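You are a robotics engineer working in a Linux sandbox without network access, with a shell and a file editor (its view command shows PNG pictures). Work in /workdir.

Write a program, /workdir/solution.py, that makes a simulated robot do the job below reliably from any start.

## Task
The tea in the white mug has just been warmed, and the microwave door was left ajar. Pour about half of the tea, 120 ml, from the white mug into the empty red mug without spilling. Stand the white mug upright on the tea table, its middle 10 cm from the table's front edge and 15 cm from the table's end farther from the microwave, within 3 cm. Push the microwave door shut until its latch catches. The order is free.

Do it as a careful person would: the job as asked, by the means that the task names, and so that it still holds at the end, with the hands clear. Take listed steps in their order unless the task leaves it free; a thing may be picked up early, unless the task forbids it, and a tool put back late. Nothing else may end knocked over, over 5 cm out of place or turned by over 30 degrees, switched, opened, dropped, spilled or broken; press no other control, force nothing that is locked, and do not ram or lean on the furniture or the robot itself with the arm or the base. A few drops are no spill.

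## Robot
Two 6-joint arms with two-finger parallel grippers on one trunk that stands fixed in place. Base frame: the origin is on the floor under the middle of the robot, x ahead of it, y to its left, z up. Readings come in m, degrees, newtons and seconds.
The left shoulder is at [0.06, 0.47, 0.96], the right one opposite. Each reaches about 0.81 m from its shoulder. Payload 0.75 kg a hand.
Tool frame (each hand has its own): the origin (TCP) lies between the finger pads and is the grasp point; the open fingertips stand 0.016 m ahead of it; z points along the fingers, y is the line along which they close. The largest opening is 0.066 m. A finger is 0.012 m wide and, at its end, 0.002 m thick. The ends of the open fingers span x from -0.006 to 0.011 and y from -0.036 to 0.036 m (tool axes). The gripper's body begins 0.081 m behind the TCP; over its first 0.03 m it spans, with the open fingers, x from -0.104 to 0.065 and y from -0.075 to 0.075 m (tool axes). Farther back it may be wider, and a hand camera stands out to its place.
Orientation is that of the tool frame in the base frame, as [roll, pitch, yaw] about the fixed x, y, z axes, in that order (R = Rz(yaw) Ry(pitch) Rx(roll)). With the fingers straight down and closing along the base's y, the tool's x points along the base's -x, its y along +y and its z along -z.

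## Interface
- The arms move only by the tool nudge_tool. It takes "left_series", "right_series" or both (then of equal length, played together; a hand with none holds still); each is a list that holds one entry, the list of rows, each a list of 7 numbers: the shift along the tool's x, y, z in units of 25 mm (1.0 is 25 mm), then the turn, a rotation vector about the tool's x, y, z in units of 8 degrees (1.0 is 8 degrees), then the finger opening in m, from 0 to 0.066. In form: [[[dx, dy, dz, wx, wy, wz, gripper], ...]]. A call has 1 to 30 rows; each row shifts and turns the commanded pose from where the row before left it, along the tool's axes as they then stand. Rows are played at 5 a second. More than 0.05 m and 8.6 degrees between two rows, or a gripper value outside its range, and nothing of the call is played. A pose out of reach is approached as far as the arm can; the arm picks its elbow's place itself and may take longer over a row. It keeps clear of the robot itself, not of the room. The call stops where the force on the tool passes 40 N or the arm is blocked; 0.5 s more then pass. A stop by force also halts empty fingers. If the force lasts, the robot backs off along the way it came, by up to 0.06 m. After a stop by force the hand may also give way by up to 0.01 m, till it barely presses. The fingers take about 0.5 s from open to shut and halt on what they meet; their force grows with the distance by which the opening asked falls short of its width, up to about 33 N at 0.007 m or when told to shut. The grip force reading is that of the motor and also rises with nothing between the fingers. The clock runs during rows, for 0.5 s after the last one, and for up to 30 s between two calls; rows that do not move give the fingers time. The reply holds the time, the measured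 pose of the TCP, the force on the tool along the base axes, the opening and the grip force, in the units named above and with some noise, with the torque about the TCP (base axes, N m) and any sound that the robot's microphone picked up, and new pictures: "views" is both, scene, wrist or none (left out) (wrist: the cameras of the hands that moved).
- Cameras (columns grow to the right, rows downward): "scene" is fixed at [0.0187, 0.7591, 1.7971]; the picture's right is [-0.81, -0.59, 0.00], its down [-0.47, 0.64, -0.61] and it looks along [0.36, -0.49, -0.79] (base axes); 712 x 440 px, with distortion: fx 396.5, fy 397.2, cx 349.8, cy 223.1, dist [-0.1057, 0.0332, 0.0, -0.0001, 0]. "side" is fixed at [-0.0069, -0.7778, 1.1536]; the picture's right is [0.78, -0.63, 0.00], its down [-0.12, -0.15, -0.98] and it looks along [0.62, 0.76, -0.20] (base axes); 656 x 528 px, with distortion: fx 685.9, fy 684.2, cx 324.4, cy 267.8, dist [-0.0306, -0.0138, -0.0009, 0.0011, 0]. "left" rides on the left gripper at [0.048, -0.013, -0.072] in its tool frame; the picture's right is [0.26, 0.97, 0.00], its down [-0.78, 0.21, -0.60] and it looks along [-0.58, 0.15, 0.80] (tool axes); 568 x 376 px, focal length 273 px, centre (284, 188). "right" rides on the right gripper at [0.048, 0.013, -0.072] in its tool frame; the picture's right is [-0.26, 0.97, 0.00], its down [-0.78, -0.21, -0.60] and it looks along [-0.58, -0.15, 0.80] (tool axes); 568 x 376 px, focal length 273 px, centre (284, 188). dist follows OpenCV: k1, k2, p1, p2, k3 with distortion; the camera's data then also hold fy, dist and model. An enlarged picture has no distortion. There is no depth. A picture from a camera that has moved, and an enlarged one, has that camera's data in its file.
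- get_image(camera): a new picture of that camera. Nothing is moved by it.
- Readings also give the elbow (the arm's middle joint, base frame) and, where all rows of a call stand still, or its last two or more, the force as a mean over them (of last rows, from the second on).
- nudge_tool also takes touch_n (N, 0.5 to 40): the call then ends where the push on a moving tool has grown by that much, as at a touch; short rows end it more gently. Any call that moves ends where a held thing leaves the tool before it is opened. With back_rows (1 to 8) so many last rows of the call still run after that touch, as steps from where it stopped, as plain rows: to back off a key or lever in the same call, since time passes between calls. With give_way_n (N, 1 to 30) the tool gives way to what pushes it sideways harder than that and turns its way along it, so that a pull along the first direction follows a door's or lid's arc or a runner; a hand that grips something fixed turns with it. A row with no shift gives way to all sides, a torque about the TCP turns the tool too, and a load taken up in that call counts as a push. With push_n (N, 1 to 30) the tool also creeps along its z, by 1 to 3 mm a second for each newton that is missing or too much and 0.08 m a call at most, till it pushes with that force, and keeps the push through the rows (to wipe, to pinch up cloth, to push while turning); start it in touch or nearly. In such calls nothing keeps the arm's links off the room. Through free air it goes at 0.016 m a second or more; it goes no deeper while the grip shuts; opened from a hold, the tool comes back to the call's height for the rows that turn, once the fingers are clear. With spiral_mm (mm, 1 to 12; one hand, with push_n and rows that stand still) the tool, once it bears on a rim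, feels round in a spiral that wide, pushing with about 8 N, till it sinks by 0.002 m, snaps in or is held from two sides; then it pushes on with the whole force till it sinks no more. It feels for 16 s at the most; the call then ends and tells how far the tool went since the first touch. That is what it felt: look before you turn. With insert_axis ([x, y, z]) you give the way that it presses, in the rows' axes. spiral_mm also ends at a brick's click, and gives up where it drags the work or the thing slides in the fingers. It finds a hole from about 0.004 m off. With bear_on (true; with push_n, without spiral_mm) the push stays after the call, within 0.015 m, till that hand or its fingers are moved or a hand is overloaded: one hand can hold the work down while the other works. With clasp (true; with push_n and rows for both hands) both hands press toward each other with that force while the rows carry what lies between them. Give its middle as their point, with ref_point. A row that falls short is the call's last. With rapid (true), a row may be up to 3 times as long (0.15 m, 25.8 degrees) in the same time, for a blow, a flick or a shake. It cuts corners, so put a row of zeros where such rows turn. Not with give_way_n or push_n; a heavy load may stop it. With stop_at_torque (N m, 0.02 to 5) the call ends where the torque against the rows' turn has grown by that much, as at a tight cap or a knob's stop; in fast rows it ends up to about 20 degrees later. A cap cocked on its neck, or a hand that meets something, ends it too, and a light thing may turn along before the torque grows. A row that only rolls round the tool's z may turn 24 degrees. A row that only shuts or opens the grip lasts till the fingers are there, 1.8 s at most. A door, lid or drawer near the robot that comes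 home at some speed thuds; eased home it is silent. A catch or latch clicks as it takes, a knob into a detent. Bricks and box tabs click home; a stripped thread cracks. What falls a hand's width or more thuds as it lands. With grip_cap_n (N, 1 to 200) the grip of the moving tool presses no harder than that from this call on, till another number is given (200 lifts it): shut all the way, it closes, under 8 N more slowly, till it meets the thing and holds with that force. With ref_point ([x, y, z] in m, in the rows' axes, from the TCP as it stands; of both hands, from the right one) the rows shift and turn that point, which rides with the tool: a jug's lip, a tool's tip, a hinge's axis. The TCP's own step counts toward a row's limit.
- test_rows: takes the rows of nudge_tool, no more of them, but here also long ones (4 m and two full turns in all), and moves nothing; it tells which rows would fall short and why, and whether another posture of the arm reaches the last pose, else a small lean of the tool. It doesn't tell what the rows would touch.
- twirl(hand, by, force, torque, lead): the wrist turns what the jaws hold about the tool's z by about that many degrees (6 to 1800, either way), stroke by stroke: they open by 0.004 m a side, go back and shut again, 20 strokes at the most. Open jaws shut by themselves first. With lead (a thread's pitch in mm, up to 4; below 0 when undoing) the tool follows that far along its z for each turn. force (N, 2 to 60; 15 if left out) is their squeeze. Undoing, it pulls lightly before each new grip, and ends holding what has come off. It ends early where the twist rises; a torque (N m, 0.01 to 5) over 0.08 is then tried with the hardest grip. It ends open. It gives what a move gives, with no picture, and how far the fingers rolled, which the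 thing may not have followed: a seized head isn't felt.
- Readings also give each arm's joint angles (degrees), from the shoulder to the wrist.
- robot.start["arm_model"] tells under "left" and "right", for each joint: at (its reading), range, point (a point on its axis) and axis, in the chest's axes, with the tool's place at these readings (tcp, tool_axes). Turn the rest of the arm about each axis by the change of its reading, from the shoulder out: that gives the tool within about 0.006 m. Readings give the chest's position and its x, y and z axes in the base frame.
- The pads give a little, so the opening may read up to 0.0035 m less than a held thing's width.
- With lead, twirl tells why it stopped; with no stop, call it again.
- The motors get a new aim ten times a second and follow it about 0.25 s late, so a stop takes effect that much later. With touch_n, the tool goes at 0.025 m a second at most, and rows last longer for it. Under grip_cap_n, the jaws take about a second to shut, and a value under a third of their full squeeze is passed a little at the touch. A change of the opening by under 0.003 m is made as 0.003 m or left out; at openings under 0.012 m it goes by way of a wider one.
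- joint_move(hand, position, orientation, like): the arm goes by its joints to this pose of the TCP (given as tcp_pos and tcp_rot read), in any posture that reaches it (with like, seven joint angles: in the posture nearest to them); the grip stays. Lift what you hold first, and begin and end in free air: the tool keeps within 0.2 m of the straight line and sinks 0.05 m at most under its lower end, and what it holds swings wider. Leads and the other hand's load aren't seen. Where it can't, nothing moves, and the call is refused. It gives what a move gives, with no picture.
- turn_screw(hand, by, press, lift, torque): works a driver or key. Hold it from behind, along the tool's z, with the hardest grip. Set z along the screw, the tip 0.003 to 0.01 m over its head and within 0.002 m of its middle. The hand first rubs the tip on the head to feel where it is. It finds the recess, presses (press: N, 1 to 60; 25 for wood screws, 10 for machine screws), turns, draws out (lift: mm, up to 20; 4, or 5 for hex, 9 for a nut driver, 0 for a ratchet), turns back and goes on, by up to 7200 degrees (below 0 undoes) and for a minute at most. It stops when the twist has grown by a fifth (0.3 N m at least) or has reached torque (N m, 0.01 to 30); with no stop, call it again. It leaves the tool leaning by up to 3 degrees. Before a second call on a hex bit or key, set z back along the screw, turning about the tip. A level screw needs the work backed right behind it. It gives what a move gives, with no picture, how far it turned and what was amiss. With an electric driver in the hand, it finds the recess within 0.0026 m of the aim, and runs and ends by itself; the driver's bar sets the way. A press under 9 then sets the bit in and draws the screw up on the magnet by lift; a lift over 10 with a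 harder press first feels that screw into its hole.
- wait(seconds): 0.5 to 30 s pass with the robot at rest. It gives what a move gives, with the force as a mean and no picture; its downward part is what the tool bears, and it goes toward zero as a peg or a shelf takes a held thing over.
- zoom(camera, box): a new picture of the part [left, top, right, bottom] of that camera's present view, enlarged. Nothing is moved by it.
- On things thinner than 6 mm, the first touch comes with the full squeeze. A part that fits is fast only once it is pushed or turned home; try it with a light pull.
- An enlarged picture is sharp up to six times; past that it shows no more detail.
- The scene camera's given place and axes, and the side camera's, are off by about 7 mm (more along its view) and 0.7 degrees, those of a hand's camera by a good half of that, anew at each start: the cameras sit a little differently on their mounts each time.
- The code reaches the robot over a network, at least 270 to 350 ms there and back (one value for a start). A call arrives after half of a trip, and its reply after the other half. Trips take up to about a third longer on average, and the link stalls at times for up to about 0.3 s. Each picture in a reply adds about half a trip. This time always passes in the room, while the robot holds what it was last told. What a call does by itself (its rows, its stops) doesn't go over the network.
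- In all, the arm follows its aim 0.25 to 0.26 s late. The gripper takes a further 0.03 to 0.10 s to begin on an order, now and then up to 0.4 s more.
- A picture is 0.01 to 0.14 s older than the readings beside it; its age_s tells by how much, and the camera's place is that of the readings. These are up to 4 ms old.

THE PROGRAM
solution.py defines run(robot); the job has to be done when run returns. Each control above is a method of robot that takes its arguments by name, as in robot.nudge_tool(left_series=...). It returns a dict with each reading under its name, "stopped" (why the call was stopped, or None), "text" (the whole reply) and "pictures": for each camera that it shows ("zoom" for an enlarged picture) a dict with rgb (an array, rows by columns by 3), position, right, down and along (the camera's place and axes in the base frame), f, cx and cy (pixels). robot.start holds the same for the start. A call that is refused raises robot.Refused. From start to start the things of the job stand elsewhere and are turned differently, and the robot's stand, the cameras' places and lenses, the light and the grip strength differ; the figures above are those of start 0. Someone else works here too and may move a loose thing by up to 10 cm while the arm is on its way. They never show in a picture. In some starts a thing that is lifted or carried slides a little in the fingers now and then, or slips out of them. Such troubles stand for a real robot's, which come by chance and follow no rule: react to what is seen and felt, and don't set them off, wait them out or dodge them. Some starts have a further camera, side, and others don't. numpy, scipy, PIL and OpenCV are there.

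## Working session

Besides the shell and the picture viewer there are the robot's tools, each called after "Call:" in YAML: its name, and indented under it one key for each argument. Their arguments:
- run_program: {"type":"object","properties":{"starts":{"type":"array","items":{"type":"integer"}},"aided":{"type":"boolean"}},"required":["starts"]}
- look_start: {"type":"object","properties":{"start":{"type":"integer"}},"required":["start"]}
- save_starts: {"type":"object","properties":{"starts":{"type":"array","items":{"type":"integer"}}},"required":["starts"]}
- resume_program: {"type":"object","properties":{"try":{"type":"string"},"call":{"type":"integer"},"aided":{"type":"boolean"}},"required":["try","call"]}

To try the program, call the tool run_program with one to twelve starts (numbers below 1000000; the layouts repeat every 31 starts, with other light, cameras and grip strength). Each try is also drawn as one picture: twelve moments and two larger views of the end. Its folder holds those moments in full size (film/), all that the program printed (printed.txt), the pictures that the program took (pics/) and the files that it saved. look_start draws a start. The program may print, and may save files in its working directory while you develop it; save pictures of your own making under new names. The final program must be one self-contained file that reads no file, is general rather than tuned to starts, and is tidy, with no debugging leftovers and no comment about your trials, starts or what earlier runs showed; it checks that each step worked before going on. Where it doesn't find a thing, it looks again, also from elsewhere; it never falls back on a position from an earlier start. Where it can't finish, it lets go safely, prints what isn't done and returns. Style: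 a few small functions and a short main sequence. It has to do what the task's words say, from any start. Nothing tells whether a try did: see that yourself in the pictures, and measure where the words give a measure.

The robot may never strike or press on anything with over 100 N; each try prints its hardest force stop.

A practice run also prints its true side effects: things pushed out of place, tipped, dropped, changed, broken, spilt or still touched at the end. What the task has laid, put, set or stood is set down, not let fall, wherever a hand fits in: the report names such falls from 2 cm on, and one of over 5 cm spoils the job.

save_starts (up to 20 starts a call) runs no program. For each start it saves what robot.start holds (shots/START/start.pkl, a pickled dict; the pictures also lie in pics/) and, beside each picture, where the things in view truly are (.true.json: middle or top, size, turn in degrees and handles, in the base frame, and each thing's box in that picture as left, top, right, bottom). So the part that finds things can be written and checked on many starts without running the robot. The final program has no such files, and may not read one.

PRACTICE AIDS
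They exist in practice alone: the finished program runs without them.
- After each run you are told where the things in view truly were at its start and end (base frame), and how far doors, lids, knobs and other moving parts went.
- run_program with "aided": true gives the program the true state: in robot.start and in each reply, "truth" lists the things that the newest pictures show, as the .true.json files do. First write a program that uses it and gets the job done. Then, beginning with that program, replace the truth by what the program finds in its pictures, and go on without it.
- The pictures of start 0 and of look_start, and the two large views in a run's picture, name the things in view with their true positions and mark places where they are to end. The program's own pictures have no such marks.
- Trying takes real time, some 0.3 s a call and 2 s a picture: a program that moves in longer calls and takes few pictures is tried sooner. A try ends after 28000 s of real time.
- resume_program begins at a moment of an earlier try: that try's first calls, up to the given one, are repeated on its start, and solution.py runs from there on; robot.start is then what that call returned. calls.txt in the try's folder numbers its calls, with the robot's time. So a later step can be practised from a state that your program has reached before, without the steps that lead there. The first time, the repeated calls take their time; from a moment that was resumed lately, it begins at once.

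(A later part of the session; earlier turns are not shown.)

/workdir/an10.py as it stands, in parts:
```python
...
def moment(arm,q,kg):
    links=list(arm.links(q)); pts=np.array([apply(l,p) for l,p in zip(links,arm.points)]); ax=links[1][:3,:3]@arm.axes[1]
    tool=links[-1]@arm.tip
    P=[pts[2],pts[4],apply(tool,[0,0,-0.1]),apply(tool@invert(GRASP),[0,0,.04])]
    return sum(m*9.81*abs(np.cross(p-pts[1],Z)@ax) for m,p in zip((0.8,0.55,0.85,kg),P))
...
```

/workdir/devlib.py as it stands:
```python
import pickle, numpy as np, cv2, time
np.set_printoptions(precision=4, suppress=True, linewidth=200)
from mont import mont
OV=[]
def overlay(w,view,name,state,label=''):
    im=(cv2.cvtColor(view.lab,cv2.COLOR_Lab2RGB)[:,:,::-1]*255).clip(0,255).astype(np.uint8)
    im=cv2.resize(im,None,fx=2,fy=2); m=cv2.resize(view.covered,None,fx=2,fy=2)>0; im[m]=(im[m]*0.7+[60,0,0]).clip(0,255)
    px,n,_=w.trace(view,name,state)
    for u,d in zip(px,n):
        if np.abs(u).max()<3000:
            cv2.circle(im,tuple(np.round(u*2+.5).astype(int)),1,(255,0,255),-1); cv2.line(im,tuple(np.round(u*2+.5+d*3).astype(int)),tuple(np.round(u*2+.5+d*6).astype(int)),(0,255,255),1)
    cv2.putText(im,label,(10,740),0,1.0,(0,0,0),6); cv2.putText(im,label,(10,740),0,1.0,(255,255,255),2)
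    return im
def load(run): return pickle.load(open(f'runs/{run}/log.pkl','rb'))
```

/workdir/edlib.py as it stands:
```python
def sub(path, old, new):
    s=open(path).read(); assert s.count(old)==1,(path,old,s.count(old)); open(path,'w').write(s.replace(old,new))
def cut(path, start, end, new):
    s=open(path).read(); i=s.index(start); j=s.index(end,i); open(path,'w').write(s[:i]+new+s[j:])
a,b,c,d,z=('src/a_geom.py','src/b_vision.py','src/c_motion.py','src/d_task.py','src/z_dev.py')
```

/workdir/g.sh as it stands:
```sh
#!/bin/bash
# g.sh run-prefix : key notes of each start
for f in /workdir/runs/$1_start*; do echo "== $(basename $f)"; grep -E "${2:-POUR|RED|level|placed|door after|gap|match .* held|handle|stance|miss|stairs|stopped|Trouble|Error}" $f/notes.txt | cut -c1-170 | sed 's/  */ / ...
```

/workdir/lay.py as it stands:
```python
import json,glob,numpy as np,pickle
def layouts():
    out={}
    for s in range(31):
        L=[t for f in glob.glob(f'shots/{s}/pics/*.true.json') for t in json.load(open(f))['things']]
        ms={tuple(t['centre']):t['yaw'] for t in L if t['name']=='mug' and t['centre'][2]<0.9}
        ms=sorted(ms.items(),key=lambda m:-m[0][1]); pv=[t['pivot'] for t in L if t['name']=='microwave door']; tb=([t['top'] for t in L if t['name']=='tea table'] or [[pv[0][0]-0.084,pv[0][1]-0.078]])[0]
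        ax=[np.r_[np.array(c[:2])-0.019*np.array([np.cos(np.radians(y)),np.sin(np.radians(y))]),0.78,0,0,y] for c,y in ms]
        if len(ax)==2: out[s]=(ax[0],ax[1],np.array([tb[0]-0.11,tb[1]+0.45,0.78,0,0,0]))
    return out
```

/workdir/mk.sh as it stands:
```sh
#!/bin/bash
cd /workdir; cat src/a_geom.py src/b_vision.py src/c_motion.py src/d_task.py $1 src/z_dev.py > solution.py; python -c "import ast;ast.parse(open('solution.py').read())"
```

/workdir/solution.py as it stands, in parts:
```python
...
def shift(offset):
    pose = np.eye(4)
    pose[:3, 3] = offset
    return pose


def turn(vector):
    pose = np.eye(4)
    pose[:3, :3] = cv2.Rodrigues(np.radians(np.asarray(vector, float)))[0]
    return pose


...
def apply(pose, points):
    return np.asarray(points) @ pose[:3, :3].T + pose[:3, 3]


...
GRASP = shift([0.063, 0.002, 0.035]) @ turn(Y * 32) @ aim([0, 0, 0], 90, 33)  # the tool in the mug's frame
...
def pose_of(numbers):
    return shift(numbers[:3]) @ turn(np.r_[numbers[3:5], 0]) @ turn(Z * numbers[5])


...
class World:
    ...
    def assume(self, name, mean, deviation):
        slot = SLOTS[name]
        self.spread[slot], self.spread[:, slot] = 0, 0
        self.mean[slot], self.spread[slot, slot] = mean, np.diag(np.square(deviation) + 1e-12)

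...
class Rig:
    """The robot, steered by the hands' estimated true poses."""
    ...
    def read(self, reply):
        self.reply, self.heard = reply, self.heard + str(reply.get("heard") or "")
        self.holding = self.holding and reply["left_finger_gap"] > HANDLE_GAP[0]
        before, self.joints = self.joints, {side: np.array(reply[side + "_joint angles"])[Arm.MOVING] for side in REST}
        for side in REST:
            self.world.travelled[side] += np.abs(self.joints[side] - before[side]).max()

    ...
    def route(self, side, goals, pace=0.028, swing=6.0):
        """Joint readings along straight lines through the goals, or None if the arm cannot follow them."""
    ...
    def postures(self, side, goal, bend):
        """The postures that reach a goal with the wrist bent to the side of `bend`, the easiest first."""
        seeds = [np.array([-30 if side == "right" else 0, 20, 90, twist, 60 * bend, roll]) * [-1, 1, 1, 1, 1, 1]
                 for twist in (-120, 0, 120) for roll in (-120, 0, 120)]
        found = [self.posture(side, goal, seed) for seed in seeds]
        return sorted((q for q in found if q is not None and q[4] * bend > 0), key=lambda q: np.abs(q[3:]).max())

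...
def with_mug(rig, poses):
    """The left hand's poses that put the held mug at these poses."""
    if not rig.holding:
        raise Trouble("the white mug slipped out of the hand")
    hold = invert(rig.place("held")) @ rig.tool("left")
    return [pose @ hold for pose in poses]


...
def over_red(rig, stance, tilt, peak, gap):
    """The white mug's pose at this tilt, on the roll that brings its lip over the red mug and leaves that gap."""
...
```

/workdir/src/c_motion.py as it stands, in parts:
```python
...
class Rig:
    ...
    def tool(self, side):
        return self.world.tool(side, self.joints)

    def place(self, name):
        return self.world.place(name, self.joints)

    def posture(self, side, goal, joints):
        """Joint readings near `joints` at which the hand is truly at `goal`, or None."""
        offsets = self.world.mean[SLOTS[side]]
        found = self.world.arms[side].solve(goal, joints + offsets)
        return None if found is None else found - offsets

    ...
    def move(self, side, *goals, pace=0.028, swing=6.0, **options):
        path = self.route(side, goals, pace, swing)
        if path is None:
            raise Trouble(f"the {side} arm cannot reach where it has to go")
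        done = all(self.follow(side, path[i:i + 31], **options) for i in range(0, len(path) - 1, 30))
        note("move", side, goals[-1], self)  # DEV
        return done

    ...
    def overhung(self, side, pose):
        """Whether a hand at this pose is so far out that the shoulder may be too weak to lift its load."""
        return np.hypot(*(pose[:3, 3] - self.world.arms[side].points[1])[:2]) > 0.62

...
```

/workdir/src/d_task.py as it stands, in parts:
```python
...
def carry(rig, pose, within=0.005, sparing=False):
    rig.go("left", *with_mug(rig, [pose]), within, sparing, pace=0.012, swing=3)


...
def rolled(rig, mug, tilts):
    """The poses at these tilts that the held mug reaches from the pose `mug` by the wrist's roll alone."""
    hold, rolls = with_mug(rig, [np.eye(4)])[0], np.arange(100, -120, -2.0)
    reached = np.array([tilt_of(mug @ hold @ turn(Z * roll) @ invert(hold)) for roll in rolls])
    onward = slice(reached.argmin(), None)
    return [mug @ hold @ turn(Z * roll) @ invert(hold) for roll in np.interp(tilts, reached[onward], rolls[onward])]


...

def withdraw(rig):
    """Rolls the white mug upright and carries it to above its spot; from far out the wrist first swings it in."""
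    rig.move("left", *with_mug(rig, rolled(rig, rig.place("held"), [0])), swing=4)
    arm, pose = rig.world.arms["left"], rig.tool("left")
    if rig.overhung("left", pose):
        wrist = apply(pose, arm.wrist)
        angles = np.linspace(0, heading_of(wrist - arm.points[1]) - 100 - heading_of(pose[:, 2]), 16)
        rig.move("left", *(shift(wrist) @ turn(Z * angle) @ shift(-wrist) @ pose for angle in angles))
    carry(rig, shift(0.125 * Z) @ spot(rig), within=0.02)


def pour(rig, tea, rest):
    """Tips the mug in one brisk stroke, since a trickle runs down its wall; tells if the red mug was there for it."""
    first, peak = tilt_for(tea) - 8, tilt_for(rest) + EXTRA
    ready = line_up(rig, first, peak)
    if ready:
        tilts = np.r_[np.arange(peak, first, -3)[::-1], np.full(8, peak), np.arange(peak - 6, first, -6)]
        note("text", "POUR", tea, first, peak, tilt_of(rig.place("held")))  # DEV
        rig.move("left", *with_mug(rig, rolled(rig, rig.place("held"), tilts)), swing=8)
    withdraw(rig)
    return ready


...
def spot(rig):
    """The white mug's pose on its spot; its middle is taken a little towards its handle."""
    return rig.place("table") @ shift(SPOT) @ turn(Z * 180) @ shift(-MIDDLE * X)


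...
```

Call:
run_program:
  starts: [67,82,79,87,73,90]

```text
start 67: the program ran to its end; ended at 112 s after 63 calls; force stops 0; side effects: mug is still touched; picture: runs/018_start67/film.png
truly, at the start (base frame, m): mug middle [0.547, 0.023, 0.827], turned 180.0 degrees; mug middle [0.495, -0.114, 0.827], turned -173.0 degrees; microwave door middle [0.602, -0.129, 0.916], turned to 20.0 degrees (shut 0.0, open 100.0); teaspoon middle [0.51, -0.289, 0.787], turned -90.0 degrees; microwave power dial middle [0.63, -0.353, 0.967], turned to 180.0 degrees (shut 0.0, open 180.0); microwave timer dial middle [0.63, -0.353, 0.874], turned to 0.0 degrees (shut 0.0, open 300.0)
truly, at the end (base frame, m): mug middle [0.461, -0.126, 0.988], turned 179.0 degrees; mug middle [0.495, -0.114, 0.827], turned -173.0 degrees; tea table top [0.56, -0.05, 0.78], turned 90.0 degrees; microwave door middle [0.658, -0.134, 0.916], turned to -0.0 degrees (shut 0.0, open 100.0); microwave power dial middle [0.63, -0.353, 0.967], turned to 180.0 degrees (shut 0.0, open 180.0); teaspoon middle [0.51, -0.289, 0.787], turned -90.0 degrees; microwave timer dial middle [0.63, -0.353, 0.874], turned to 0.0 degrees (shut 0.0, open 300.0); mug middle [0.8, -0.132, 1.087], turned 90.0 degrees; sponge middle [0.611, -0.424, 0.796]; microwave turntable middle [0.793, -0.142, 0.828], turned to 0.0 degrees (shut 0.0, open 90.0)
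truly, parts that move: microwave door turns from 0 (shut) to 100 (open) degrees: 20 at the start, -0 to 20 on the way, -0 at the end; microwave power dial turns from 0 (shut) to 180 (open) degrees: 180 at the start, 180 to 180 on the way, 180 at the end; microwave timer dial turns from 0 (shut) to 300 (open) degrees: 0 at the start, 0 to 0 on the way, 0 at the end; kettle lid turns from 0 (shut) to 82 (open) degrees: -0 at the start, -0 to -0 on the way, -0 at the end; kettle switch turns from 0 (shut) to 14 (open) degrees: 0 at the start, 0 to 0 on the way, 0 at the end; microwave turntable turns from 0 (shut) to 90 (open) degrees: 0 at the start, 0 to 0 on the way, 0 at the end
Not done: pouring the tea, because the left arm cannot reach where it has to go.
Not done: standing the white mug, because the left arm cannot reach where it has to go.

start 82: the program ran to its end; ended at 151 s after 81 calls; force stops 0; side effects: none; picture: runs/018_start82/film.png
truly, at the start (base frame, m): mug middle [0.526, 0.019, 0.827], turned 180.0 degrees; mug middle [0.511, -0.107, 0.827], turned -139.0 degrees; microwave door middle [0.602, -0.129, 0.916], turned to 20.0 degrees (shut 0.0, open 100.0); teaspoon middle [0.51, -0.273, 0.787], turned -90.0 degrees; microwave power dial middle [0.63, -0.353, 0.967], turned to 180.0 degrees (shut 0.0, open 180.0); microwave timer dial middle [0.63, -0.353, 0.874], turned to 0.0 degrees (shut 0.0, open 300.0)
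truly, at the end (base frame, m): mug middle [0.55, 0.238, 0.827], turned 177.0 degrees; mug middle [0.526, -0.16, 0.827], turned -136.0 degrees; microwave door middle [0.658, -0.134, 0.916], turned to -0.0 degrees (shut 0.0, open 100.0); microwave power dial middle [0.63, -0.353, 0.967], turned to 180.0 degrees (shut 0.0, open 180.0); microwave timer dial middle [0.63, -0.353, 0.874], turned to 0.0 degrees (shut 0.0, open 300.0); teaspoon middle [0.51, -0.273, 0.787], turned -90.0 degrees; mug middle [0.8, -0.132, 1.087], turned 90.0 degrees; sponge middle [0.611, -0.424, 0.796]; kettle switch middle [0.713, 0.193, 0.818], turned to 0.0 degrees (shut 0.0, open 14.0); kettle lid middle [0.811, 0.245, 0.995], turned to -0.0 degrees (shut 0.0, open 82.0)
truly, parts that move: microwave door turns from 0 (shut) to 100 (open) degrees: 20 at the start, -0 to 20 on the way, -0 at the end; microwave power dial turns from 0 (shut) to 180 (open) degrees: 180 at the start, 180 to 180 on the way, 180 at the end; microwave timer dial turns from 0 (shut) to 300 (open) degrees: 0 at the start, 0 to 0 on the way, 0 at the end; kettle lid turns from 0 (shut) to 82 (open) degrees: -0 at the start, -0 to -0 on the way, -0 at the end; kettle switch turns from 0 (shut) to 14 (open) degrees: 0 at the start, 0 to 0 on the way, 0 at the end; microwave turntable turns from 0 (shut) to 90 (open) degrees: 0 at the start, 0 to 0 on the way, 0 at the end
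Not done: pouring the tea, because the left arm cannot reach where it has to go.

start 79: the program ran to its end; ended at 155 s after 75 calls; force stops 0; side effects: none; picture: runs/018_start79/film.png
truly, at the start (base frame, m): mug middle [0.552, 0.245, 0.827], turned -180.0 degrees; mug middle [0.572, 0.008, 0.827], turned 64.0 degrees; tea table top [0.56, -0.05, 0.78], turned 90.0 degrees; microwave door middle [0.602, -0.129, 0.916], turned to 20.0 degrees (shut 0.0, open 100.0); teaspoon middle [0.51, -0.178, 0.787], turned -90.0 degrees; microwave power dial middle [0.631, -0.353, 0.967], turned to 180.0 degrees (shut 0.0, open 180.0); microwave timer dial middle [0.631, -0.353, 0.874], turned to 0.0 degrees (shut 0.0, open 300.0)
truly, at the end (base frame, m): mug middle [0.544, 0.252, 0.827], turned 169.0 degrees; mug middle [0.572, 0.008, 0.827], turned 64.0 degrees; tea table top [0.56, -0.05, 0.78], turned 90.0 degrees; microwave door middle [0.658, -0.134, 0.916], turned to -0.0 degrees (shut 0.0, open 100.0); microwave power dial middle [0.631, -0.353, 0.967], turned to 180.0 degrees (shut 0.0, open 180.0); mug middle [0.8, -0.132, 1.087], turned 90.0 degrees; microwave timer dial middle [0.631, -0.353, 0.874], turned to 0.0 degrees (shut 0.0, open 300.0); teaspoon middle [0.51, -0.178, 0.787], turned -90.0 degrees; microwave turntable middle [0.794, -0.142, 0.828], turned to 0.0 degrees (shut 0.0, open 90.0); sponge middle [0.611, -0.424, 0.796]; kettle switch middle [0.713, 0.193, 0.818], turned to 0.0 degrees (shut 0.0, open 14.0)
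truly, parts that move: microwave door turns from 0 (shut) to 100 (open) degrees: 20 at the start, -0 to 20 on the way, -0 at the end; microwave power dial turns from 0 (shut) to 180 (open) degrees: 180 at the start, 180 to 180 on the way, 180 at the end; microwave timer dial turns from 0 (shut) to 300 (open) degrees: 0 at the start, 0 to 0 on the way, 0 at the end; kettle lid turns from 0 (shut) to 82 (open) degrees: -0 at the start, -0 to -0 on the way, -0 at the end; kettle switch turns from 0 (shut) to 14 (open) degrees: 0 at the start, 0 to 0 on the way, 0 at the end; microwave turntable turns from 0 (shut) to 90 (open) degrees: 0 at the start, 0 to 0 on the way, 0 at the end

start 87: the program ran to its end; ended at 177 s after 92 calls; force stops 0; side effects: none; picture: runs/018_start87/film.png
truly, at the start (base frame, m): mug middle [0.6, 0.262, 0.827], turned -180.0 degrees; mug middle [0.617, 0.068, 0.827], turned -100.0 degrees; tea table top [0.61, 0.05, 0.78], turned 90.0 degrees; microwave door middle [0.652, -0.029, 0.916], turned to 20.0 degrees (shut 0.0, open 100.0); teaspoon middle [0.56, -0.137, 0.787], turned -90.0 degrees
truly, at the end (base frame, m): mug middle [0.594, 0.351, 0.827], turned -180.0 degrees; mug middle [0.617, 0.068, 0.827], turned -100.0 degrees; tea table top [0.61, 0.05, 0.78], turned 90.0 degrees; microwave door middle [0.708, -0.034, 0.916], turned to -0.0 degrees (shut 0.0, open 100.0); microwave power dial middle [0.681, -0.253, 0.967], turned to 180.0 degrees (shut 0.0, open 180.0); mug middle [0.85, -0.032, 1.087], turned 90.0 degrees; microwave timer dial middle [0.681, -0.253, 0.874], turned to 0.0 degrees (shut 0.0, open 300.0); teaspoon middle [0.56, -0.137, 0.787], turned -90.0 degrees; microwave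 turntable middle [0.844, -0.042, 0.828], turned to 0.0 degrees (shut 0.0, open 90.0); sponge middle [0.661, -0.324, 0.796]; kettle switch middle [0.763, 0.293, 0.818], turned to 0.0 degrees (shut 0.0, open 14.0); kettle lid middle [0.86, 0.345, 0.995], turned to -0.0 degrees (shut 0.0, open 82.0)
truly, parts that move: microwave door turns from 0 (shut) to 100 (open) degrees: 20 at the start, -0 to 20 on the way, -0 at the end; kettle switch turns from 0 (shut) to 14 (open) degrees: 0 at the start, 0 to 0 on the way, 0 at the end; kettle lid turns from 0 (shut) to 82 (open) degrees: -0 at the start, -0 to -0 on the way, -0 at the end; microwave power dial turns from 0 (shut) to 180 (open) degrees: 180 at the start, 180 to 180 on the way, 180 at the end; microwave timer dial turns from 0 (shut) to 300 (open) degrees: 0 at the start, 0 to 0 on the way, 0 at the end; microwave turntable turns from 0 (shut) to 90 (open) degrees: 0 at the start, 0 to 0 on the way, 0 at the end

start 73: the program ran to its end; ended at 169 s after 86 calls; force stops 0; side effects: none; picture: runs/018_start73/film.png
truly, at the start (base frame, m): mug middle [0.595, 0.126, 0.827], turned -180.0 degrees; mug middle [0.581, 0.004, 0.827], turned -110.0 degrees; tea table top [0.61, 0.05, 0.78], turned 90.0 degrees; microwave door middle [0.652, -0.029, 0.916], turned to 20.0 degrees (shut 0.0, open 100.0); teaspoon middle [0.56, -0.166, 0.787], turned -90.0 degrees
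truly, at the end (base frame, m): mug middle [0.597, 0.341, 0.827], turned -178.0 degrees; mug middle [0.581, 0.004, 0.827], turned -110.0 degrees; tea table top [0.61, 0.05, 0.78], turned 90.0 degrees; microwave door middle [0.708, -0.034, 0.916], turned to -0.0 degrees (shut 0.0, open 100.0); microwave power dial middle [0.681, -0.253, 0.967], turned to 180.0 degrees (shut 0.0, open 180.0); microwave timer dial middle [0.681, -0.253, 0.874], turned to 0.0 degrees (shut 0.0, open 300.0); mug middle [0.85, -0.032, 1.087], turned 90.0 degrees; teaspoon middle [0.56, -0.166, 0.787], turned -90.0 degrees; sponge middle [0.661, -0.324, 0.796]; microwave turntable middle [0.844, -0.042, 0.828], turned to 0.0 degrees (shut 0.0, open 90.0); kettle switch middle [0.763, 0.293, 0.818], turned to 0.0 degrees (shut 0.0, open 14.0); kettle lid middle [0.86, 0.345, 0.995], turned to -0.0 degrees (shut 0.0, open 82.0)
truly, parts that move: microwave door turns from 0 (shut) to 100 (open) degrees: 20 at the start, -0 to 20 on the way, -0 at the end; kettle switch turns from 0 (shut) to 14 (open) degrees: 0 at the start, 0 to 0 on the way, 0 at the end; kettle lid turns from 0 (shut) to 82 (open) degrees: -0 at the start, -0 to -0 on the way, -0 at the end; microwave power dial turns from 0 (shut) to 180 (open) degrees: 180 at the start, 180 to 180 on the way, 180 at the end; microwave timer dial turns from 0 (shut) to 300 (open) degrees: 0 at the start, 0 to 0 on the way, 0 at the end; microwave turntable turns from 0 (shut) to 90 (open) degrees: 0 at the start, 0 to 0 on the way, 0 at the end

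start 90: the program ran to its end; ended at 163 s after 89 calls; force stops 0; side effects: none; picture: runs/018_start90/film.png
truly, at the start (base frame, m): mug middle [0.507, 0.215, 0.827], turned 180.0 degrees; mug middle [0.534, -0.041, 0.827], turned -102.0 degrees; tea table top [0.56, 0.0, 0.78], turned 90.0 degrees; microwave door middle [0.602, -0.079, 0.916], turned to 20.0 degrees (shut 0.0, open 100.0); teaspoon middle [0.51, -0.219, 0.787], turned -90.0 degrees; microwave power dial middle [0.63, -0.303, 0.967], turned to 180.0 degrees (shut 0.0, open 180.0)
truly, at the end (base frame, m): mug middle [0.546, 0.293, 0.827], turned -179.0 degrees; mug middle [0.534, -0.041, 0.827], turned -102.0 degrees; tea table top [0.56, 0.0, 0.78], turned 90.0 degrees; microwave door middle [0.658, -0.084, 0.916], turned to -0.0 degrees (shut 0.0, open 100.0); microwave power dial middle [0.63, -0.303, 0.967], turned to 180.0 degrees (shut 0.0, open 180.0); microwave timer dial middle [0.63, -0.303, 0.874], turned to 0.0 degrees (shut 0.0, open 300.0); mug middle [0.8, -0.082, 1.087], turned 90.0 degrees; teaspoon middle [0.51, -0.219, 0.787], turned -90.0 degrees; sponge middle [0.611, -0.374, 0.796]; microwave turntable middle [0.793, -0.092, 0.828], turned to 0.0 degrees (shut 0.0, open 90.0); kettle switch middle [0.713, 0.243, 0.818], turned to 0.0 degrees (shut 0.0, open 14.0); kettle lid middle [0.811, 0.295, 0.995], turned to -0.0 degrees (shut 0.0, open 82.0)
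truly, parts that move: microwave door turns from 0 (shut) to 100 (open) degrees: 20 at the start, -0 to 20 on the way, -0 at the end; microwave power dial turns from 0 (shut) to 180 (open) degrees: 180 at the start, 180 to 180 on the way, 180 at the end; kettle lid turns from 0 (shut) to 82 (open) degrees: -0 at the start, -0 to -0 on the way, -0 at the end; kettle switch turns from 0 (shut) to 14 (open) degrees: 0 at the start, 0 to 0 on the way, 0 at the end; microwave timer dial turns from 0 (shut) to 300 (open) degrees: 0 at the start, 0 to 0 on the way, 0 at the end; microwave turntable turns from 0 (shut) to 90 (open) degrees: 0 at the start, 0 to 0 on the way, 0 at the end
```

```bash
cd /workdir && ./g.sh 018; for s in 67 82; do echo == $s; sed -n '/ gap /,$p' runs/018_start$s/notes.txt | cut -c1-215 | sed 's/  */ /g' | grep -v '^ *[~^]' | head -50; done
```

```text
== 018_start67
[22] door after 0.5158 True
[30] handle 28.444683 -179.6
[30] level 16 white 59.25 step 26.09
[52] gap 0.0094 33.1
[54] stance [-20. 1. 176.]
[56] match 20 held 0.86 0.73 [ 0.4941 -0.1173 0.9691 -3.698 -0.7462 -176.3539] [ -0.001 -0.0054 0.0035 -12.8984 -8.6625 15.8089]
[56] miss [ -5.3056 -21.4231 -23.8546]
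[58] match 22 held 1.00 0.80 [ 0.4583 -0.1298 0.9294 -20.3883 30.9075 178.0343] [ 0.0025 -0.0051 0.0057 -12.1786 -8.7936 15.9646]
[58] miss [ -3.3171 -10.2887 -14.7909]
[60] match 24 held 1.00 0.80 [ 0.4536 -0.1422 0.9171 -20.2732 30.768 177.1884] [ 0.0028 -0.0047 0.0066 -12.2452 -8.1763 15.6682]
[60] miss [ 0.8492 2.2376 -1.7104]
[60] POUR 202.6 36.78 70.04 36.84
 raise Trouble(f"the {side} arm cannot reach where it has to go")
<run_path>.Trouble: the left arm cannot reach where it has to go
 raise Trouble(f"the {side} arm cannot reach where it has to go")
<run_path>.Trouble: the left arm cannot reach where it has to go
== 018_start73
[4] stairs [ 60. 17. 63. 0. 101. 60.] [36. 27. 58. 3. 86. 19.] True
[7] stairs [36. 27. 57. 3. 86. 19.] [ 61. 48. 53. -80. 75. 98.] True
[8] stairs [ 62. 49. 53. -79. 74. 98.] [ 56. 52. 52. -81. 69. 100.] True
[26] door after 0.2374 True
[34] handle 28.666508 -179.8
[34] level 16 white 59.5 step 33.16
[52] gap 0.0093 33.2
[54] stance [-10. 1. 176.]
[56] match 20 held 1.00 0.74 [ 0.5636 -0.0164 0.9694 -10.0307 -1.2341 171.6142] [ 0.0021 -0.0037 -0.0015 2.5271 -4.1924 5.0397]
[56] miss [ 3.9933 -22.3439 -29.5789]
[58] match 22 held 1.00 0.74 [ 0.5374 -0.0245 0.9259 -21.5597 30.8865 -162.9366] [ 0.0012 -0.0042 0.0012 3.9405 -5.003 11.1157]
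[58] miss [ 2.7481 -9.4144 -12.7315]
[60] match 24 held 1.00 0.76 [ 0.539 -0.0329 0.9165 -18.1209 31.5658 -167.9246] [ 0.0007 -0.0033 0.0018 4.0941 -4.8319 11.026 ]
[60] miss [-0.1021 0.6919 -3.458 ]
[60] POUR 203.5 36.57 69.86 36.37
[63] stairs [ 36. 42. 66. -112. -91. 27.] [ -6. 29. 92. -113. -69. 24.] True
[66] level 27 red 37 step 19.09
[66] RED 117.9
[71] match 28 held 1.00 0.79 [ 0.6064 0.3347 0.8118 -0.8443 -0.878 179.8024] [ 0.0031 -0.0024 0.0016 4.5565 -3.5431 11.0284]
[86] placed [ 0.0062 -0.0054 0. ]
== 018_start79
[14] door after 0.4384 True
[22] handle 26.752808 179.6
[22] level 16 white 59.25 step 27.52
[42] gap 0.0088 20.8
[44] stance [-10. 1. 176.]
[46] match 20 held 0.86 0.71 [ 0.5351 -0.0257 0.971 -9.6871 -2.5128 -174.8315] [ 0.0039 -0.0019 0.0013 2.043 -2.3425 17.9748]
[46] miss [ 13.2335 -32.073 -27.4054]
[48] match 22 held 1.00 0.77 [ 0.5043 -0.0443 0.9226 -14.1897 34.5689 -167.8213] [ 0.0035 -0.0042 0.0001 3.4526 -3.0407 18.0183]
[48] miss [ 3.4712 -4.8419 -9.2769]
[50] match 24 held 1.00 0.80 [ 0.51 -0.0517 0.912 -14.0784 33.9036 -167.8409] [ 0.0023 -0.0048 -0.0001 3.6661 -2.3519 17.8033]
[50] miss [-0.6293 1.9493 2.0106]
[50] POUR 202.6 36.78 70.04 36.67
[53] stairs [ 40. 47. 58. -116. -91. 31.] [ 8. 26. 97. -115. -64. 23.] True
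[56] level 27 red 36.5 step 16.68
[56] RED 116
[60] match 28 held 1.00 0.85 [ 0.5586 0.2393 0.8134 2.3658 -1.5611 175.1281] [ 0.0031 -0.0045 -0.0021 1.3194 -1.306 13.6511]
[75] placed [0.0017 0.0032 0. ]
== 018_start82
[0] stairs [ 62. 27. 47. 0. 106. 62.] [ 13. -10. 97. 0. 93. 13.] False
[22] door after 0.2076 True
[30] handle 27.919794 -179.9
[30] level 16 white 59.5 step 25.12
[50] gap 0.0092 21
[52] stance [-20. 1. 176.]
[54] match 20 held 0.78 0.82 [ 0.5114 -0.1047 0.9715 -18.9757 -1.0532 -176.3689] [-0.0024 -0.0088 0.0043 1.8432 -5.3135 16.5052]
[56] stairs [ 48. 39. 74. -106. -100. 21.] [ 10. 22. 106. -108. -68. 14.] True
[62] stance [ 0. 0. 176.]
 carry(rig, shift(short * Y) @ over_red(rig, stance, tilt, peak, gap), within=gap / 4, sparing=True)
 free = self.move(side, *self.stairs(side, target), **speed)
 raise Trouble(f"the {side} arm cannot reach where it has to go")
<run_path>.Trouble: the left arm cannot reach where it has to go
[66] match 26 held 1.00 0.87 [ 0.5467 0.2305 0.8131 -3.1022 0.5399 -179.5554] [ 0.0001 -0.0016 0.0041 4.4764 -4.3476 16.834 ]
[81] placed [ 0.0088 -0.0094 0. ]
== 018_start87
[7] stairs [35. 25. 60. 3. 85. 19.] [ 62. 51. 48. -79. 77. 98.] True
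[8] stairs [ 62. 51. 47. -78. 77. 97.] [ 57. 54. 47. -81. 72. 99.] True
[30] door after 1.467 True
[32] stairs [ 32. 15. 100. 111. 32. 42.] [21. 44. 41. 82. 68. 81.] True
[37] stairs [ 1. 24. 62. 14. 94. -61.] [ 8. 34. 48. 16. 93. -53.] True
[39] handle 26.140972 -179.6
[39] level 16 white 59.5 step 25.2
[39] stairs [ 8. 34. 48. 16. 93. -53.] [ 19. -4. 84. 15. 93. -41.] False
[59] gap 0.0099 21.1
[61] stance [ 0. 0. -176.]
[63] match 20 held 0.94 0.78 [ 0.6138 0.0513 0.9652 4.7633 2.2766 -178.5348] [-0.0016 -0.0006 -0.0028 -2.7271 -6.5542 5.1027]
[63] miss [ -4.6771 -19.7908 -25.0546]
[65] match 22 held 1.00 0.76 [ 0.5756 0.0348 0.9289 -19.1003 32.9467 -156.7909] [-0.0006 0.0021 -0.0003 -1.25 -7.6339 8.0058]
[65] miss [ -3.0079 -3.0891 -16.1042]
[67] match 24 held 1.00 0.76 [ 0.5706 0.0355 0.9125 -16.9583 33.2504 -158.4983] [ 0.0001 0.0012 0.0008 -0.9494 -7.4494 8.1736]
[67] miss [ 1.1718 -1.9 0.5281]
[67] POUR 203.5 36.57 69.86 37.27
[70] stairs [ 31. 36. 77. -115. -89. 21.] [ -8. 29. 97. -104. -71. 14.] True
[73] level 27 red 37.25 step 17.44
[73] RED 118.9
[77] match 28 held 1.00 0.85 [ 0.6062 0.3486 0.8185 4.1825 -0.1878 -175.8915] [ 0.0027 0.0036 0.0021 -4.787 -7.9014 11.8153]
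[92] placed [0.0027 0.0028 0. ]
== 018_start90
[20] door after -0.3646 True
[28] handle 25.984194 -179.9
[28] level 16 white 59 step 21.59
[49] gap 0.0104 20.8
[51] stance [-10. 1. 176.]
[53] match 20 held 0.87 0.76 [ 0.5158 -0.0522 0.9749 -8.7622 2.8442 179.4418] [-0.0008 -0.0018 0.0025 1.8422 -8.1143 12.6964]
[53] miss [ 2.4918 -22.6411 -34.7067]
[55] match 22 held 1.00 0.79 [ 0.4841 -0.0672 0.9283 -17.0124 33.0271 -171.3599] [-0.0008 -0.003 0.0029 2.0981 -8.3142 12.176 ]
[55] miss [ 3.1516 -1.8329 -14.8991]
[58] match 24 held 1.00 0.79 [ 0.4927 -0.0714 0.9135 -18.1625 32.0538 -169.5695] [-0.001 -0.0029 0.0035 2.2879 -8.0152 12.2576]
[58] miss [-3.9998 0.3785 0.4696]
[61] match 26 held 1.00 0.79 [ 0.4905 -0.0744 0.9136 -17.859 32.8677 -169.4687] [-0.0009 -0.0032 0.0036 2.3363 -8.151 12.4272]
[61] miss [-3.1769 3.693 -0.1365]
[63] match 28 held 1.00 0.79 [ 0.4923 -0.0751 0.9138 -17.4825 32.0064 -170.1211] [-0.0004 -0.0031 0.0035 2.2278 -8.0023 12.2563]
[63] miss [-4.1885 4.3435 0.0844]
[63] POUR 201.6 36.98 70.23 36.46
[66] stairs [ 43. 40. 73. -111. -91. 20.] [ 0. 22. 107. -106. -64. 12.] True
[69] level 31 red 37.75 step 20.02
[69] RED 120.8
[73] match 32 held 1.00 0.87 [ 0.5571 0.2871 0.8108 -0.1479 -0.5787 179.466 ] [ 0.0029 -0.0003 0.0009 2.3716 -6.8918 11.8049]
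[89] placed [ 0.0045 -0.0033 0. ]
== 67
[52] gap 0.0094 33.1
[53] mv l t 88.3 [0.506 0.012 0.83 ] err [ 3.3 1.2 -2.5] [-0. 0.7 1.1] q [ 35. 46. 86. -74. -31. 17.] F [14.6, -11.3, -18.2] 0.0091 
[54] mv l t 91.2 [0.505 0.012 0.94 ] err [ 0.5 1.7 -1. ] [0.3 0.1 0.4] q [ 34. 35. 83. -101. -37. 40.] F [1.7, -3.4, -14.3] 0.0081 
[54] stance [-20. 1. 176.]
[55] mv l t 95.5 [ 0.428 -0.13 0.998] err [-3.1 -0.8 3.8] [-0. 0.3 -0.1] q [ 49. 41. 71. -71. -34. 22.] F [-13.4, 17.3, -0.2] 0.0081 
[56] match 20 held 0.86 0.73 [ 0.4941 -0.1173 0.9691 -3.698 -0.7462 -176.3539] [ -0.001 -0.0054 0.0035 -12.8984 -8.6625 15.8089]
[56] match 21 red 0.88 0.75 [ 0.5143 -0.1097 0.78 0. 0. -0.0937] 
[56] miss [ -5.3056 -21.4231 -23.8546]
[57] mv l t 99.7 [ 0.416 -0.122 0.99 ] err [ 1.8 0.2 -2.6] [0.6 0. 0.1] q [ 47. 49. 71. -54. -54. 35.] F [-5.5, 5.6, 1.1] 0.0079 
[58] match 22 held 1.00 0.80 [ 0.4583 -0.1298 0.9294 -20.3883 30.9075 178.0343] [ 0.0025 -0.0051 0.0057 -12.1786 -8.7936 15.9646]
[58] match 23 red 0.72 0.84 [ 0.5146 -0.1097 0.78 0. 0. -0.0937] 
[58] miss [ -3.3171 -10.2887 -14.7909]
[59] mv l t 101.7 [ 0.418 -0.13 0.973] err [-1.2 -1.6 0.4] [-0.2 0.5 -0.4] q [ 48. 52. 68. -53. -54. 35.] F [-15.3, 18.7, 0.9] 0.0079 
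[60] match 24 held 1.00 0.80 [ 0.4536 -0.1422 0.9171 -20.2732 30.768 177.1884] [ 0.0028 -0.0047 0.0066 -12.2452 -8.1763 15.6682]
[60] match 25 red 0.58 0.90 [ 0.5147 -0.1097 0.78 0. 0. -0.0937] 
[60] miss [ 0.8492 2.2376 -1.7104]
[60] POUR 202.6 36.78 70.04 36.84
[61] mv l t 108.3 [ 0.416 -0.132 0.974] err [ 0.4 -1.5 -0.3] [-0.1 0.1 0.1] q [ 48. 52. 68. -53. -54. 39.] F [-12.8, 14.8, 0.8] 0.0078 
[62] mv l t 111 [ 0.417 -0.134 0.974] err [ 0.1 -0.2 0.7] [-0.1 -0.2 -0. ] q [ 48. 52. 67. -53. -54. 5.] F [-7.0, 9.1, 0.1] 0.0078 
[62] Traceback (most recent call last):
 File "solution.py", line 970, in run
 step(rig)
 File "solution.py", line 912, in serve
 if not pour(rig, tea, rest):
 File "solution.py", line 890, in pour
 withdraw(rig)
 File "solution.py", line 878, in withdraw
 rig.move("left", *(shift(wrist) @ turn(Z * angle) @ shift(-wrist) @ pose for angle in angles))
 File "solution.py", line 518, in move
 raise Trouble(f"the {side} arm cannot reach where it has to go")
<run_path>.Trouble: the left arm cannot reach where it has to go

[63] mv l t 112.1 [ 0.417 -0.134 0.974] err [ 0.1 -0.2 0.7] [-0.1 -0.2 0. ] q [ 48. 52. 67. -53. -54. 5.] F [-6.4, 8.1, -1.1] 0.0078 
[63] Traceback (most recent call last):
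 File "solution.py", line 970, in run
 step(rig)
 File "solution.py", line 952, in stand_white
 withdraw(rig)
 File "solution.py", line 878, in withdraw
 rig.move("left", *(shift(wrist) @ turn(Z * angle) @ shift(-wrist) @ pose for angle in angles))
 File "solution.py", line 518, in move
 raise Trouble(f"the {side} arm cannot reach where it has to go")
<run_path>.Trouble: the left arm cannot reach where it has to go

== 82
[50] gap 0.0092 21
[51] mv l t 87.4 [0.479 0.005 0.827] err [ 1.6 0.5 -1.8] [-0.4 0.8 0.7] q [ 40. 43. 94. -70. -35. 8.] F [10.5, -9.2, -18.5] 0.0088 
[52] mv l t 90.3 [0.48 0.006 0.938] err [0.8 2.5 1.9] [0.1 0.3 0.2] q [ 38. 30. 90. -102. -39. 35.] F [-0.2, -2.2, -14.6] 0.0087 
[52] stance [-20. 1. 176.]
[53] mv l t 94.1 [ 0.44 -0.114 0.999] err [-2.4 -0.1 2.8] [ 0. 0.1 -0.2] q [ 48. 39. 74. -76. -40. 20.] F [-12.6, 14.8, -0.8] 0.0088 
[54] match 20 held 0.78 0.82 [ 0.5114 -0.1047 0.9715 -18.9757 -1.0532 -176.3689] [-0.0024 -0.0088 0.0043 1.8432 -5.3135 16.5052]
[54] match 21 red 0.94 0.01 [ 0.5265 -0.0927 0.78 0. 0. -0.2263] 
[55] mv l t 95.9 [ 0.444 -0.108 1.003] err [ 0.6 -0.8 -0.6] [-0.2 0.3 0. ] q [ 48. 39. 74. -76. -40. 18.] F [-12.7, 15.2, -1.6] 0.009 
[56] mv l t 99.9 [ 0.25 -0.021 1.003] err [ 0.8 0.5 -4.5] [ 0.9 -1.3 -0.1] q [ 48. 39. 74. -106. -100. 21.] F [-6.6, 6.6, -4.2] 0.0088 
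[56] stairs [ 48. 39. 74. -106. -100. 21.] [ 10. 22. 106. -108. -68. 14.] True
[58] mv l t 112.3 [0.492 0.232 0.935] err [ 2.5 2. -7.3] [-0.6 0.8 0.2] q [ 9. 24. 106. -107. -68. 14.] F [2.4, -0.2, 1.3] 0.0088 
[59] mv r t 114.2 [ 0.467 -0.176 1.068] err [-0.9 0.8 4.1] [-0.2 -0.5 0.2] q [ 20. 4. 116. 108. 47. 39.] F [15.4, 4.9, -3.3] 0.0658 
[60] match 22 table 0.63 0.97 [0.4505 0.3915 0.78 0. 0. 0.4862] 
[60] wall red [45. 46. 47. 46. 46. 48. 46.]
[60] match 23 red 1.00 0.81 [ 0.5431 -0.1443 0.78 0. 0. 0.4862] 
[61] mv r t 117.2 [ 0.499 -0.287 1.124] err [-2.2 -2.4 0.2] [ 0.1 0.1 -0.6] q [-3. 16. 89. 81. 90. 58.] F [-16.3, 1.0, -3.0] 0.0658 
[62] match 24 table 0.90 0.95 [0.4508 0.3906 0.78 0. 0. 0.5219] 
[62] match 25 red 1.00 0.72 [ 0.5438 -0.1427 0.78 0. 0. 0.4862] 
[62] stance [ 0. 0. 176.]
[62] Traceback (most recent call last):
 File "solution.py", line 970, in run
 step(rig)
 File "solution.py", line 912, in serve
 if not pour(rig, tea, rest):
 File "solution.py", line 885, in pour
 ready = line_up(rig, first, peak)
 File "solution.py", line 856, in line_up
 carry(rig, shift(short * Y) @ over_red(rig, stance, tilt, peak, gap), within=gap / 4, sparing=True)
 File "solution.py", line 769, in carry
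 rig.go("left", *with_mug(rig, [pose]), within, sparing, pace=0.012, swing=3)
 File "solution.py", line 563, in go
 free = self.move(side, *self.stairs(side, target), **speed)
 File "solution.py", line 518, in move
 raise Trouble(f"the {side} arm cannot reach where it has to go")
<run_path>.Trouble: the left arm cannot reach where it has to go

[63] mv l t 119.4 [0.496 0.235 0.926] err [ 0.4 0.4 -1. ] [0.2 0.1 0.3] q [ 9. 24. 106. -107. -68. 12.] F [-1.4, 0.3, -1.4] 0.009 
[64] mv l t 120.8 [0.492 0.228 0.935] err [ -0.3 -1.5 -12.4] [ 0.4 1.1 -0.2] q [ 11. 24. 106. -108. -67. 14.] F [16.5, -2.4, -11.7] 0.009 
[65] mv l t 123.1 [0.492 0.228 0.845] err [ 1.2 -1.3 3.7] [-0.3 -0.3 0.3] q [ 10. 33. 108. -100. -65. -0.] F [1.5, 0.7, 0.9] 0.0088 
[66] match 26 held 1.00 0.87 [ 0.5467 0.2305 0.8131 -3.1022 0.5399 -179.5554] [ 0.0001 -0.0016 0.0041 4.4764 -4.3476 16.834 ]
[67] mv l t 124.9 [0.497 0.237 0.836] err [ 1.8 0.4 -0.9] [-0.3 -0.1 0.7] q [ 10. 35. 105. -103. -63. 2.] F [-12.4, 2.0, 0.9] 0.0088 
[68] mv l t 126.3 [0.497 0.237 0.83 ] err [ 0.2 -0.2 -0.7] [ 0.1 -0.2 -0.3] q [ 10. 36. 105. -104. -63. 1.] F [-13.9, 2.2, 1.6] 0.0087 
[68] down 0.0242 0.7988 [-13.9, 2.2, 1.6]
[69] mv l t 127.8 [0.497 0.237 0.825] err [ 0.7 -0.2 -0.7] [0. 0. 0.] q [ 10. 36. 104. -103. -63. 0.] F [1.3, 0.9, 0.4] 0.0085 
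[69] down 0.01876 0.7931 [1.3, 0.9, 0.4]
[70] mv l t 129.3 [0.497 0.237 0.819] err [-0.5 0.5 -2.1] [ 0.4 0.3 -0. ] q [ 10. 37. 104. -103. -62. 0.] F [-2.2, 1.9, 1.6] 0.0085 
[70] down 0.01306 0.7856 [-2.2, 1.9, 1.6]
[71] mv l t 130.8 [0.497 0.237 0.811] err [-0.2 -0.1 -3.1] [ 0.1 0.2 -0. ] q [ 10. 38. 104. -102. -62. -2.] F [-10.4, 1.5, 2.6] 0.0085 
[71] down 0.005647 0.7773 [-10.4, 1.5, 2.6]
[72] mv l t 132.2 [0.497 0.237 0.803] err [3.7 0. 2.9] [-0.2 -0.7 0.1] q [ 10. 39. 104. -102. -62. -3.] F [-12.5, 2.5, 5.2] 0.0085 
```

```bash
cd /workdir && cat > t20.py <<'EOF'
from devlib import *
from lay import layouts
from an10 import moment
exec(open('solution.py').read().split('# ---------------- development')[0])
def note(*a): pass
class R: start=pickle.load(open('shots/0/start.pkl','rb'))
rig=Rig(R); w=rig.world; rig.holding=True; arm=w.arms['left']; arm.limits[2,0]=10
W,Rd,T=layouts()[20]
w.assume('table',T,np.zeros(6)); w.assume('red',[0.5438,-0.1427,.78,0,0,0],np.zeros(6)); w.assume('held',[-0.002,-.008,0.004,2,-5,16],np.zeros(6))
rig.joints['left']=rig.postures('left',shift(.125*Z)@pose_of(W)@GRASP,-1)[0]
for lean in (-20,0,10,20,30):
    o='lean %3d'%lean
    for yaw in (176,190,205,220,235,250,265):
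        st=turn(Z*yaw)@turn(X*lean)
        try:
            p=rig.route('left',with_mug(rig,[over_red(rig,st,t,70,.012) for t in (0,70)]))
        except Exception as e: p=None
        o+=' | '+('%.1f e%3.0f w%4.0f t%4.0f'%(moment(arm,p[-1],.55),p[-1][2],p[-1][4],p[-1][3]) if p else '         --         ')
    print(o)
EOF
python t20.py
```

```text
lean -20 |          --          |          --          |          --          |          --          |          --          |          --          |          --         
lean   0 |          --          |          --          |          --          |          --          |          --          |          --          |          --         
lean  10 |          --          |          --          |          --          |          --          |          --          |          --          |          --         
lean  20 |          --          |          --          |          --          |          --          |          --          |          --          |          --         
lean  30 |          --          |          --          |          --          |          --          |          --          |          --          |          --         
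```

View /workdir/runs/018_start67/film.png

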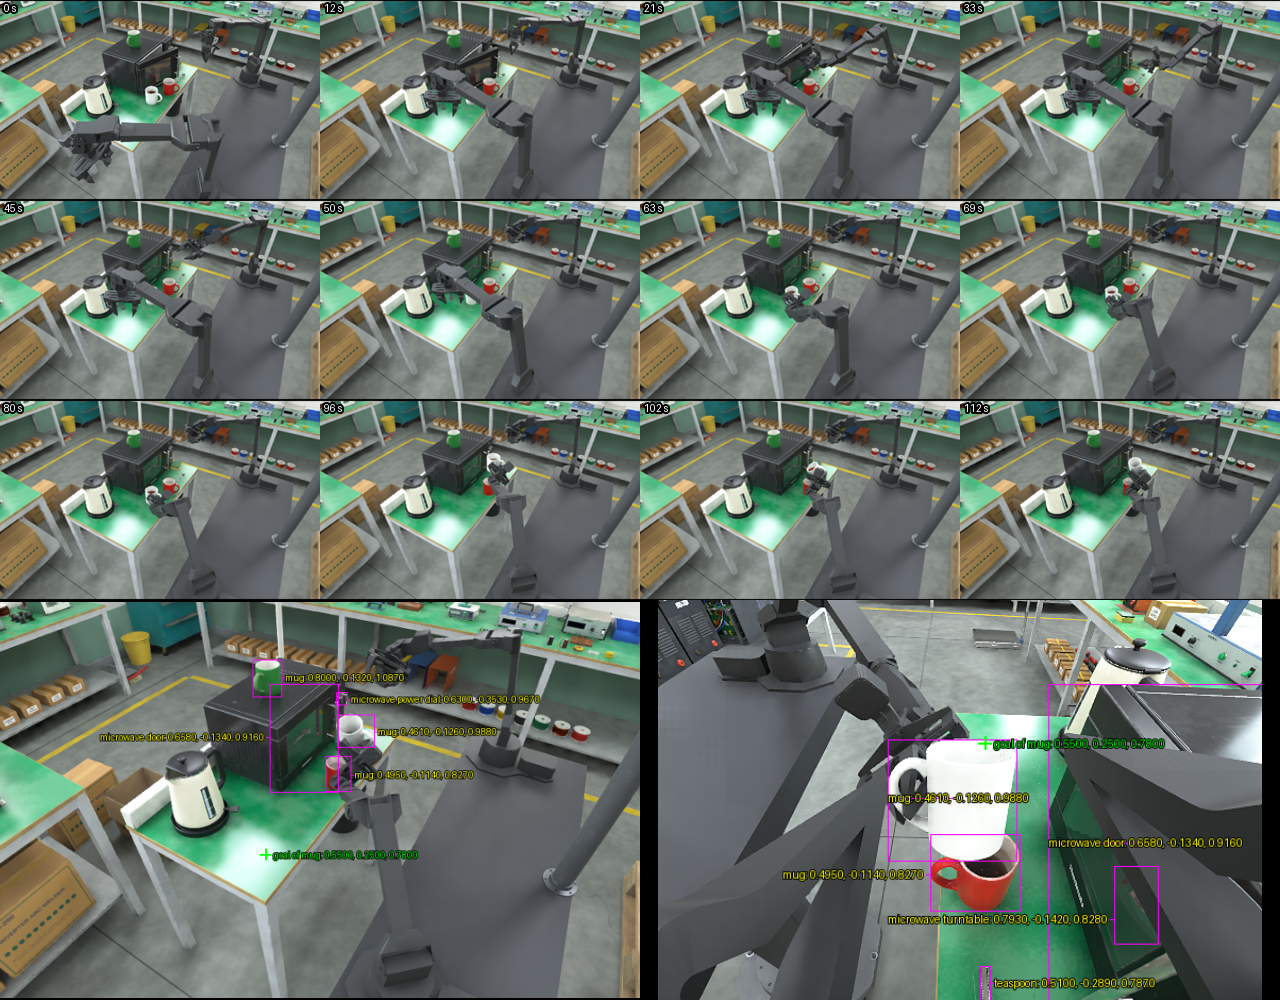

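```bash
cd /workdir && cat > t20.py <<'EOF'
from devlib import *
from lay import layouts
from an10 import moment
exec(open('solution.py').read().split('# ---------------- development')[0])
def note(*a): pass
class R: start=pickle.load(open('shots/0/start.pkl','rb'))
rig=Rig(R); w=rig.world; rig.holding=True; arm=w.arms['left']; arm.limits[2,0]=0
W,Rd,T=layouts()[20]
print(arm.points, arm.limits, arm.wrist)
for red in ([0.525,-0.095],[0.535,-0.12],[0.5438,-0.1427]):
  print(red, np.hypot(red[0]-.06,red[1]-.47))
  w.assume('table',T,np.zeros(6)); w.assume('red',red+[.78,0,0,0],np.zeros(6)); w.assume('held',[-0.002,-.008,0.004,2,-5,16],np.zeros(6))
  rig.joints['left']=rig.postures('left',shift(.125*Z)@pose_of(W)@GRASP,-1)[0]
  for lean in (-20,0,10,20,30):
    o='lean %3d'%lean
    for yaw in (176,190,205,220,235,250):
        st=turn(Z*yaw)@turn(X*lean)
        g=with_mug(rig,[over_red(rig,st,0,70,.012)])[0]
        p=rig.postures('left',g,-1); wr=apply(g,arm.wrist)
        o+=' | %.3f '%np.linalg.norm(wr-arm.points[1])+('%.1f e%3.0f w%4.0f t%4.0f'%(moment(arm,p[0],.55),p[0][2],p[0][4],p[0][3]) if p else '         --          ')
    print(o)
EOF
python t20.py
```

```text
[[0.06 0.47 0.91]
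 [0.06 0.47 0.96]
 [0.11 0.52 1.26]
 [0.25 0.66 1.26]
 [0.32 0.73 1.27]
 [0.32 0.73 1.16]] [[-175.  175.]
 [-104.   70.]
 [   0.  178.]
 [-175.  175.]
 [-105.  126.]
 [-175.  175.]] [-0.   0.  -0.2]
[0.525, -0.095] 0.7317444909256235
lean -20 | 0.654          --           | 0.664          --           | 0.681          --           | 0.702          --           | 0.727          --           | 0.753          --          
lean   0 | 0.596 15.1 e 32 w -46 t-131 | 0.600 15.3 e 28 w -36 t-148 | 0.615          --           | 0.640          --           | 0.672          --           | 0.709          --          
lean  10 | 0.573 14.7 e 49 w -39 t-105 | 0.574 14.9 e 48 w -22 t-111 | 0.589 15.3 e 38 w -12 t-168 | 0.616          --           | 0.651          --           | 0.692          --          
lean  20 | 0.557 14.4 e 58 w -41 t -80 | 0.556 14.7 e 58 w -24 t -65 | 0.571 15.1 e 51 w  -8 t -19 | 0.599 15.6 e 29 w -16 t 102 | 0.637          --           | 0.682          --          
lean  30 | 0.548 14.3 e 62 w -48 t -62 | 0.547 14.6 e 62 w -35 t -42 | 0.562 15.0 e 55 w -24 t  -6 | 0.591 15.5 e 36 w -22 t  50 | 0.631          --           | 0.678          --          
[0.535, -0.12] 0.757446367738337
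lean -20 | 0.679          --           | 0.689          --           | 0.706          --           | 0.728          --           | 0.753          --           | 0.779          --          
lean   0 | 0.621          --           | 0.625          --           | 0.641          --           | 0.666          --           | 0.699          --           | 0.735          --          
lean  10 | 0.598 15.3 e 29 w -42 t-116 | 0.600 15.6 e 27 w -27 t-131 | 0.615          --           | 0.642          --           | 0.678          --           | 0.719          --          
lean  20 | 0.582 15.1 e 44 w -39 t -88 | 0.582 15.3 e 44 w -22 t -81 | 0.597 15.7 e 31 w  -3 t-134 | 0.625          --           | 0.664          --           | 0.708          --          
lean  30 | 0.573 14.9 e 49 w -44 t -67 | 0.573 15.2 e 49 w -30 t -48 | 0.588 15.6 e 39 w -15 t  -7 | 0.618          --           | 0.658          --           | 0.705          --          
[0.5438, -0.1427] 0.7806815804154725
lean -20 | 0.702          --           | 0.712          --           | 0.730          --           | 0.752          --           | 0.776          --           | 0.802          --          
lean   0 | 0.644          --           | 0.648          --           | 0.664          --           | 0.690          --           | 0.722          --           | 0.759          --          
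lean  10 | 0.621          --           | 0.623          --           | 0.639          --           | 0.666          --           | 0.702          --           | 0.743          --          
lean  20 | 0.605          --           | 0.605          --           | 0.621          --           | 0.650          --           | 0.688          --           | 0.733          --          
lean  30 | 0.596          --           | 0.596          --           | 0.612          --           | 0.642          --           | 0.683          --           | 0.729          --          
```

```bash
cd /workdir && cat > ed.py <<'EOF'
from edlib import *
cut(d,'def withdraw(','def pour(','''def swing_in(rig):
    """Turns the left hand about its wrist towards the robot, which eases the shoulder's load."""
    wrist = apply(rig.tool("left"), rig.world.arms["left"].wrist)
    poses, joints = [rig.tool("left")], rig.joints["left"]
    while joints is not None and joints[4] > -90:
        poses.append(shift(wrist) @ turn(Z * -4) @ shift(-wrist) @ poses[-1])
        joints = rig.posture("left", poses[-1], joints)
    rig.move("left", *poses[:-1])


def withdraw(rig):
    """Rolls the white mug upright and carries it to above its spot."""
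    rig.move("left", *with_mug(rig, rolled(rig, rig.place("held"), [0])), swing=4)
    if rig.overhung("left", rig.tool("left")):
        swing_in(rig)
    carry(rig, shift(0.125 * Z) @ spot(rig), within=0.02)


''')
EOF
python ed.py && ./mk.sh
```

```text
(no output)
```

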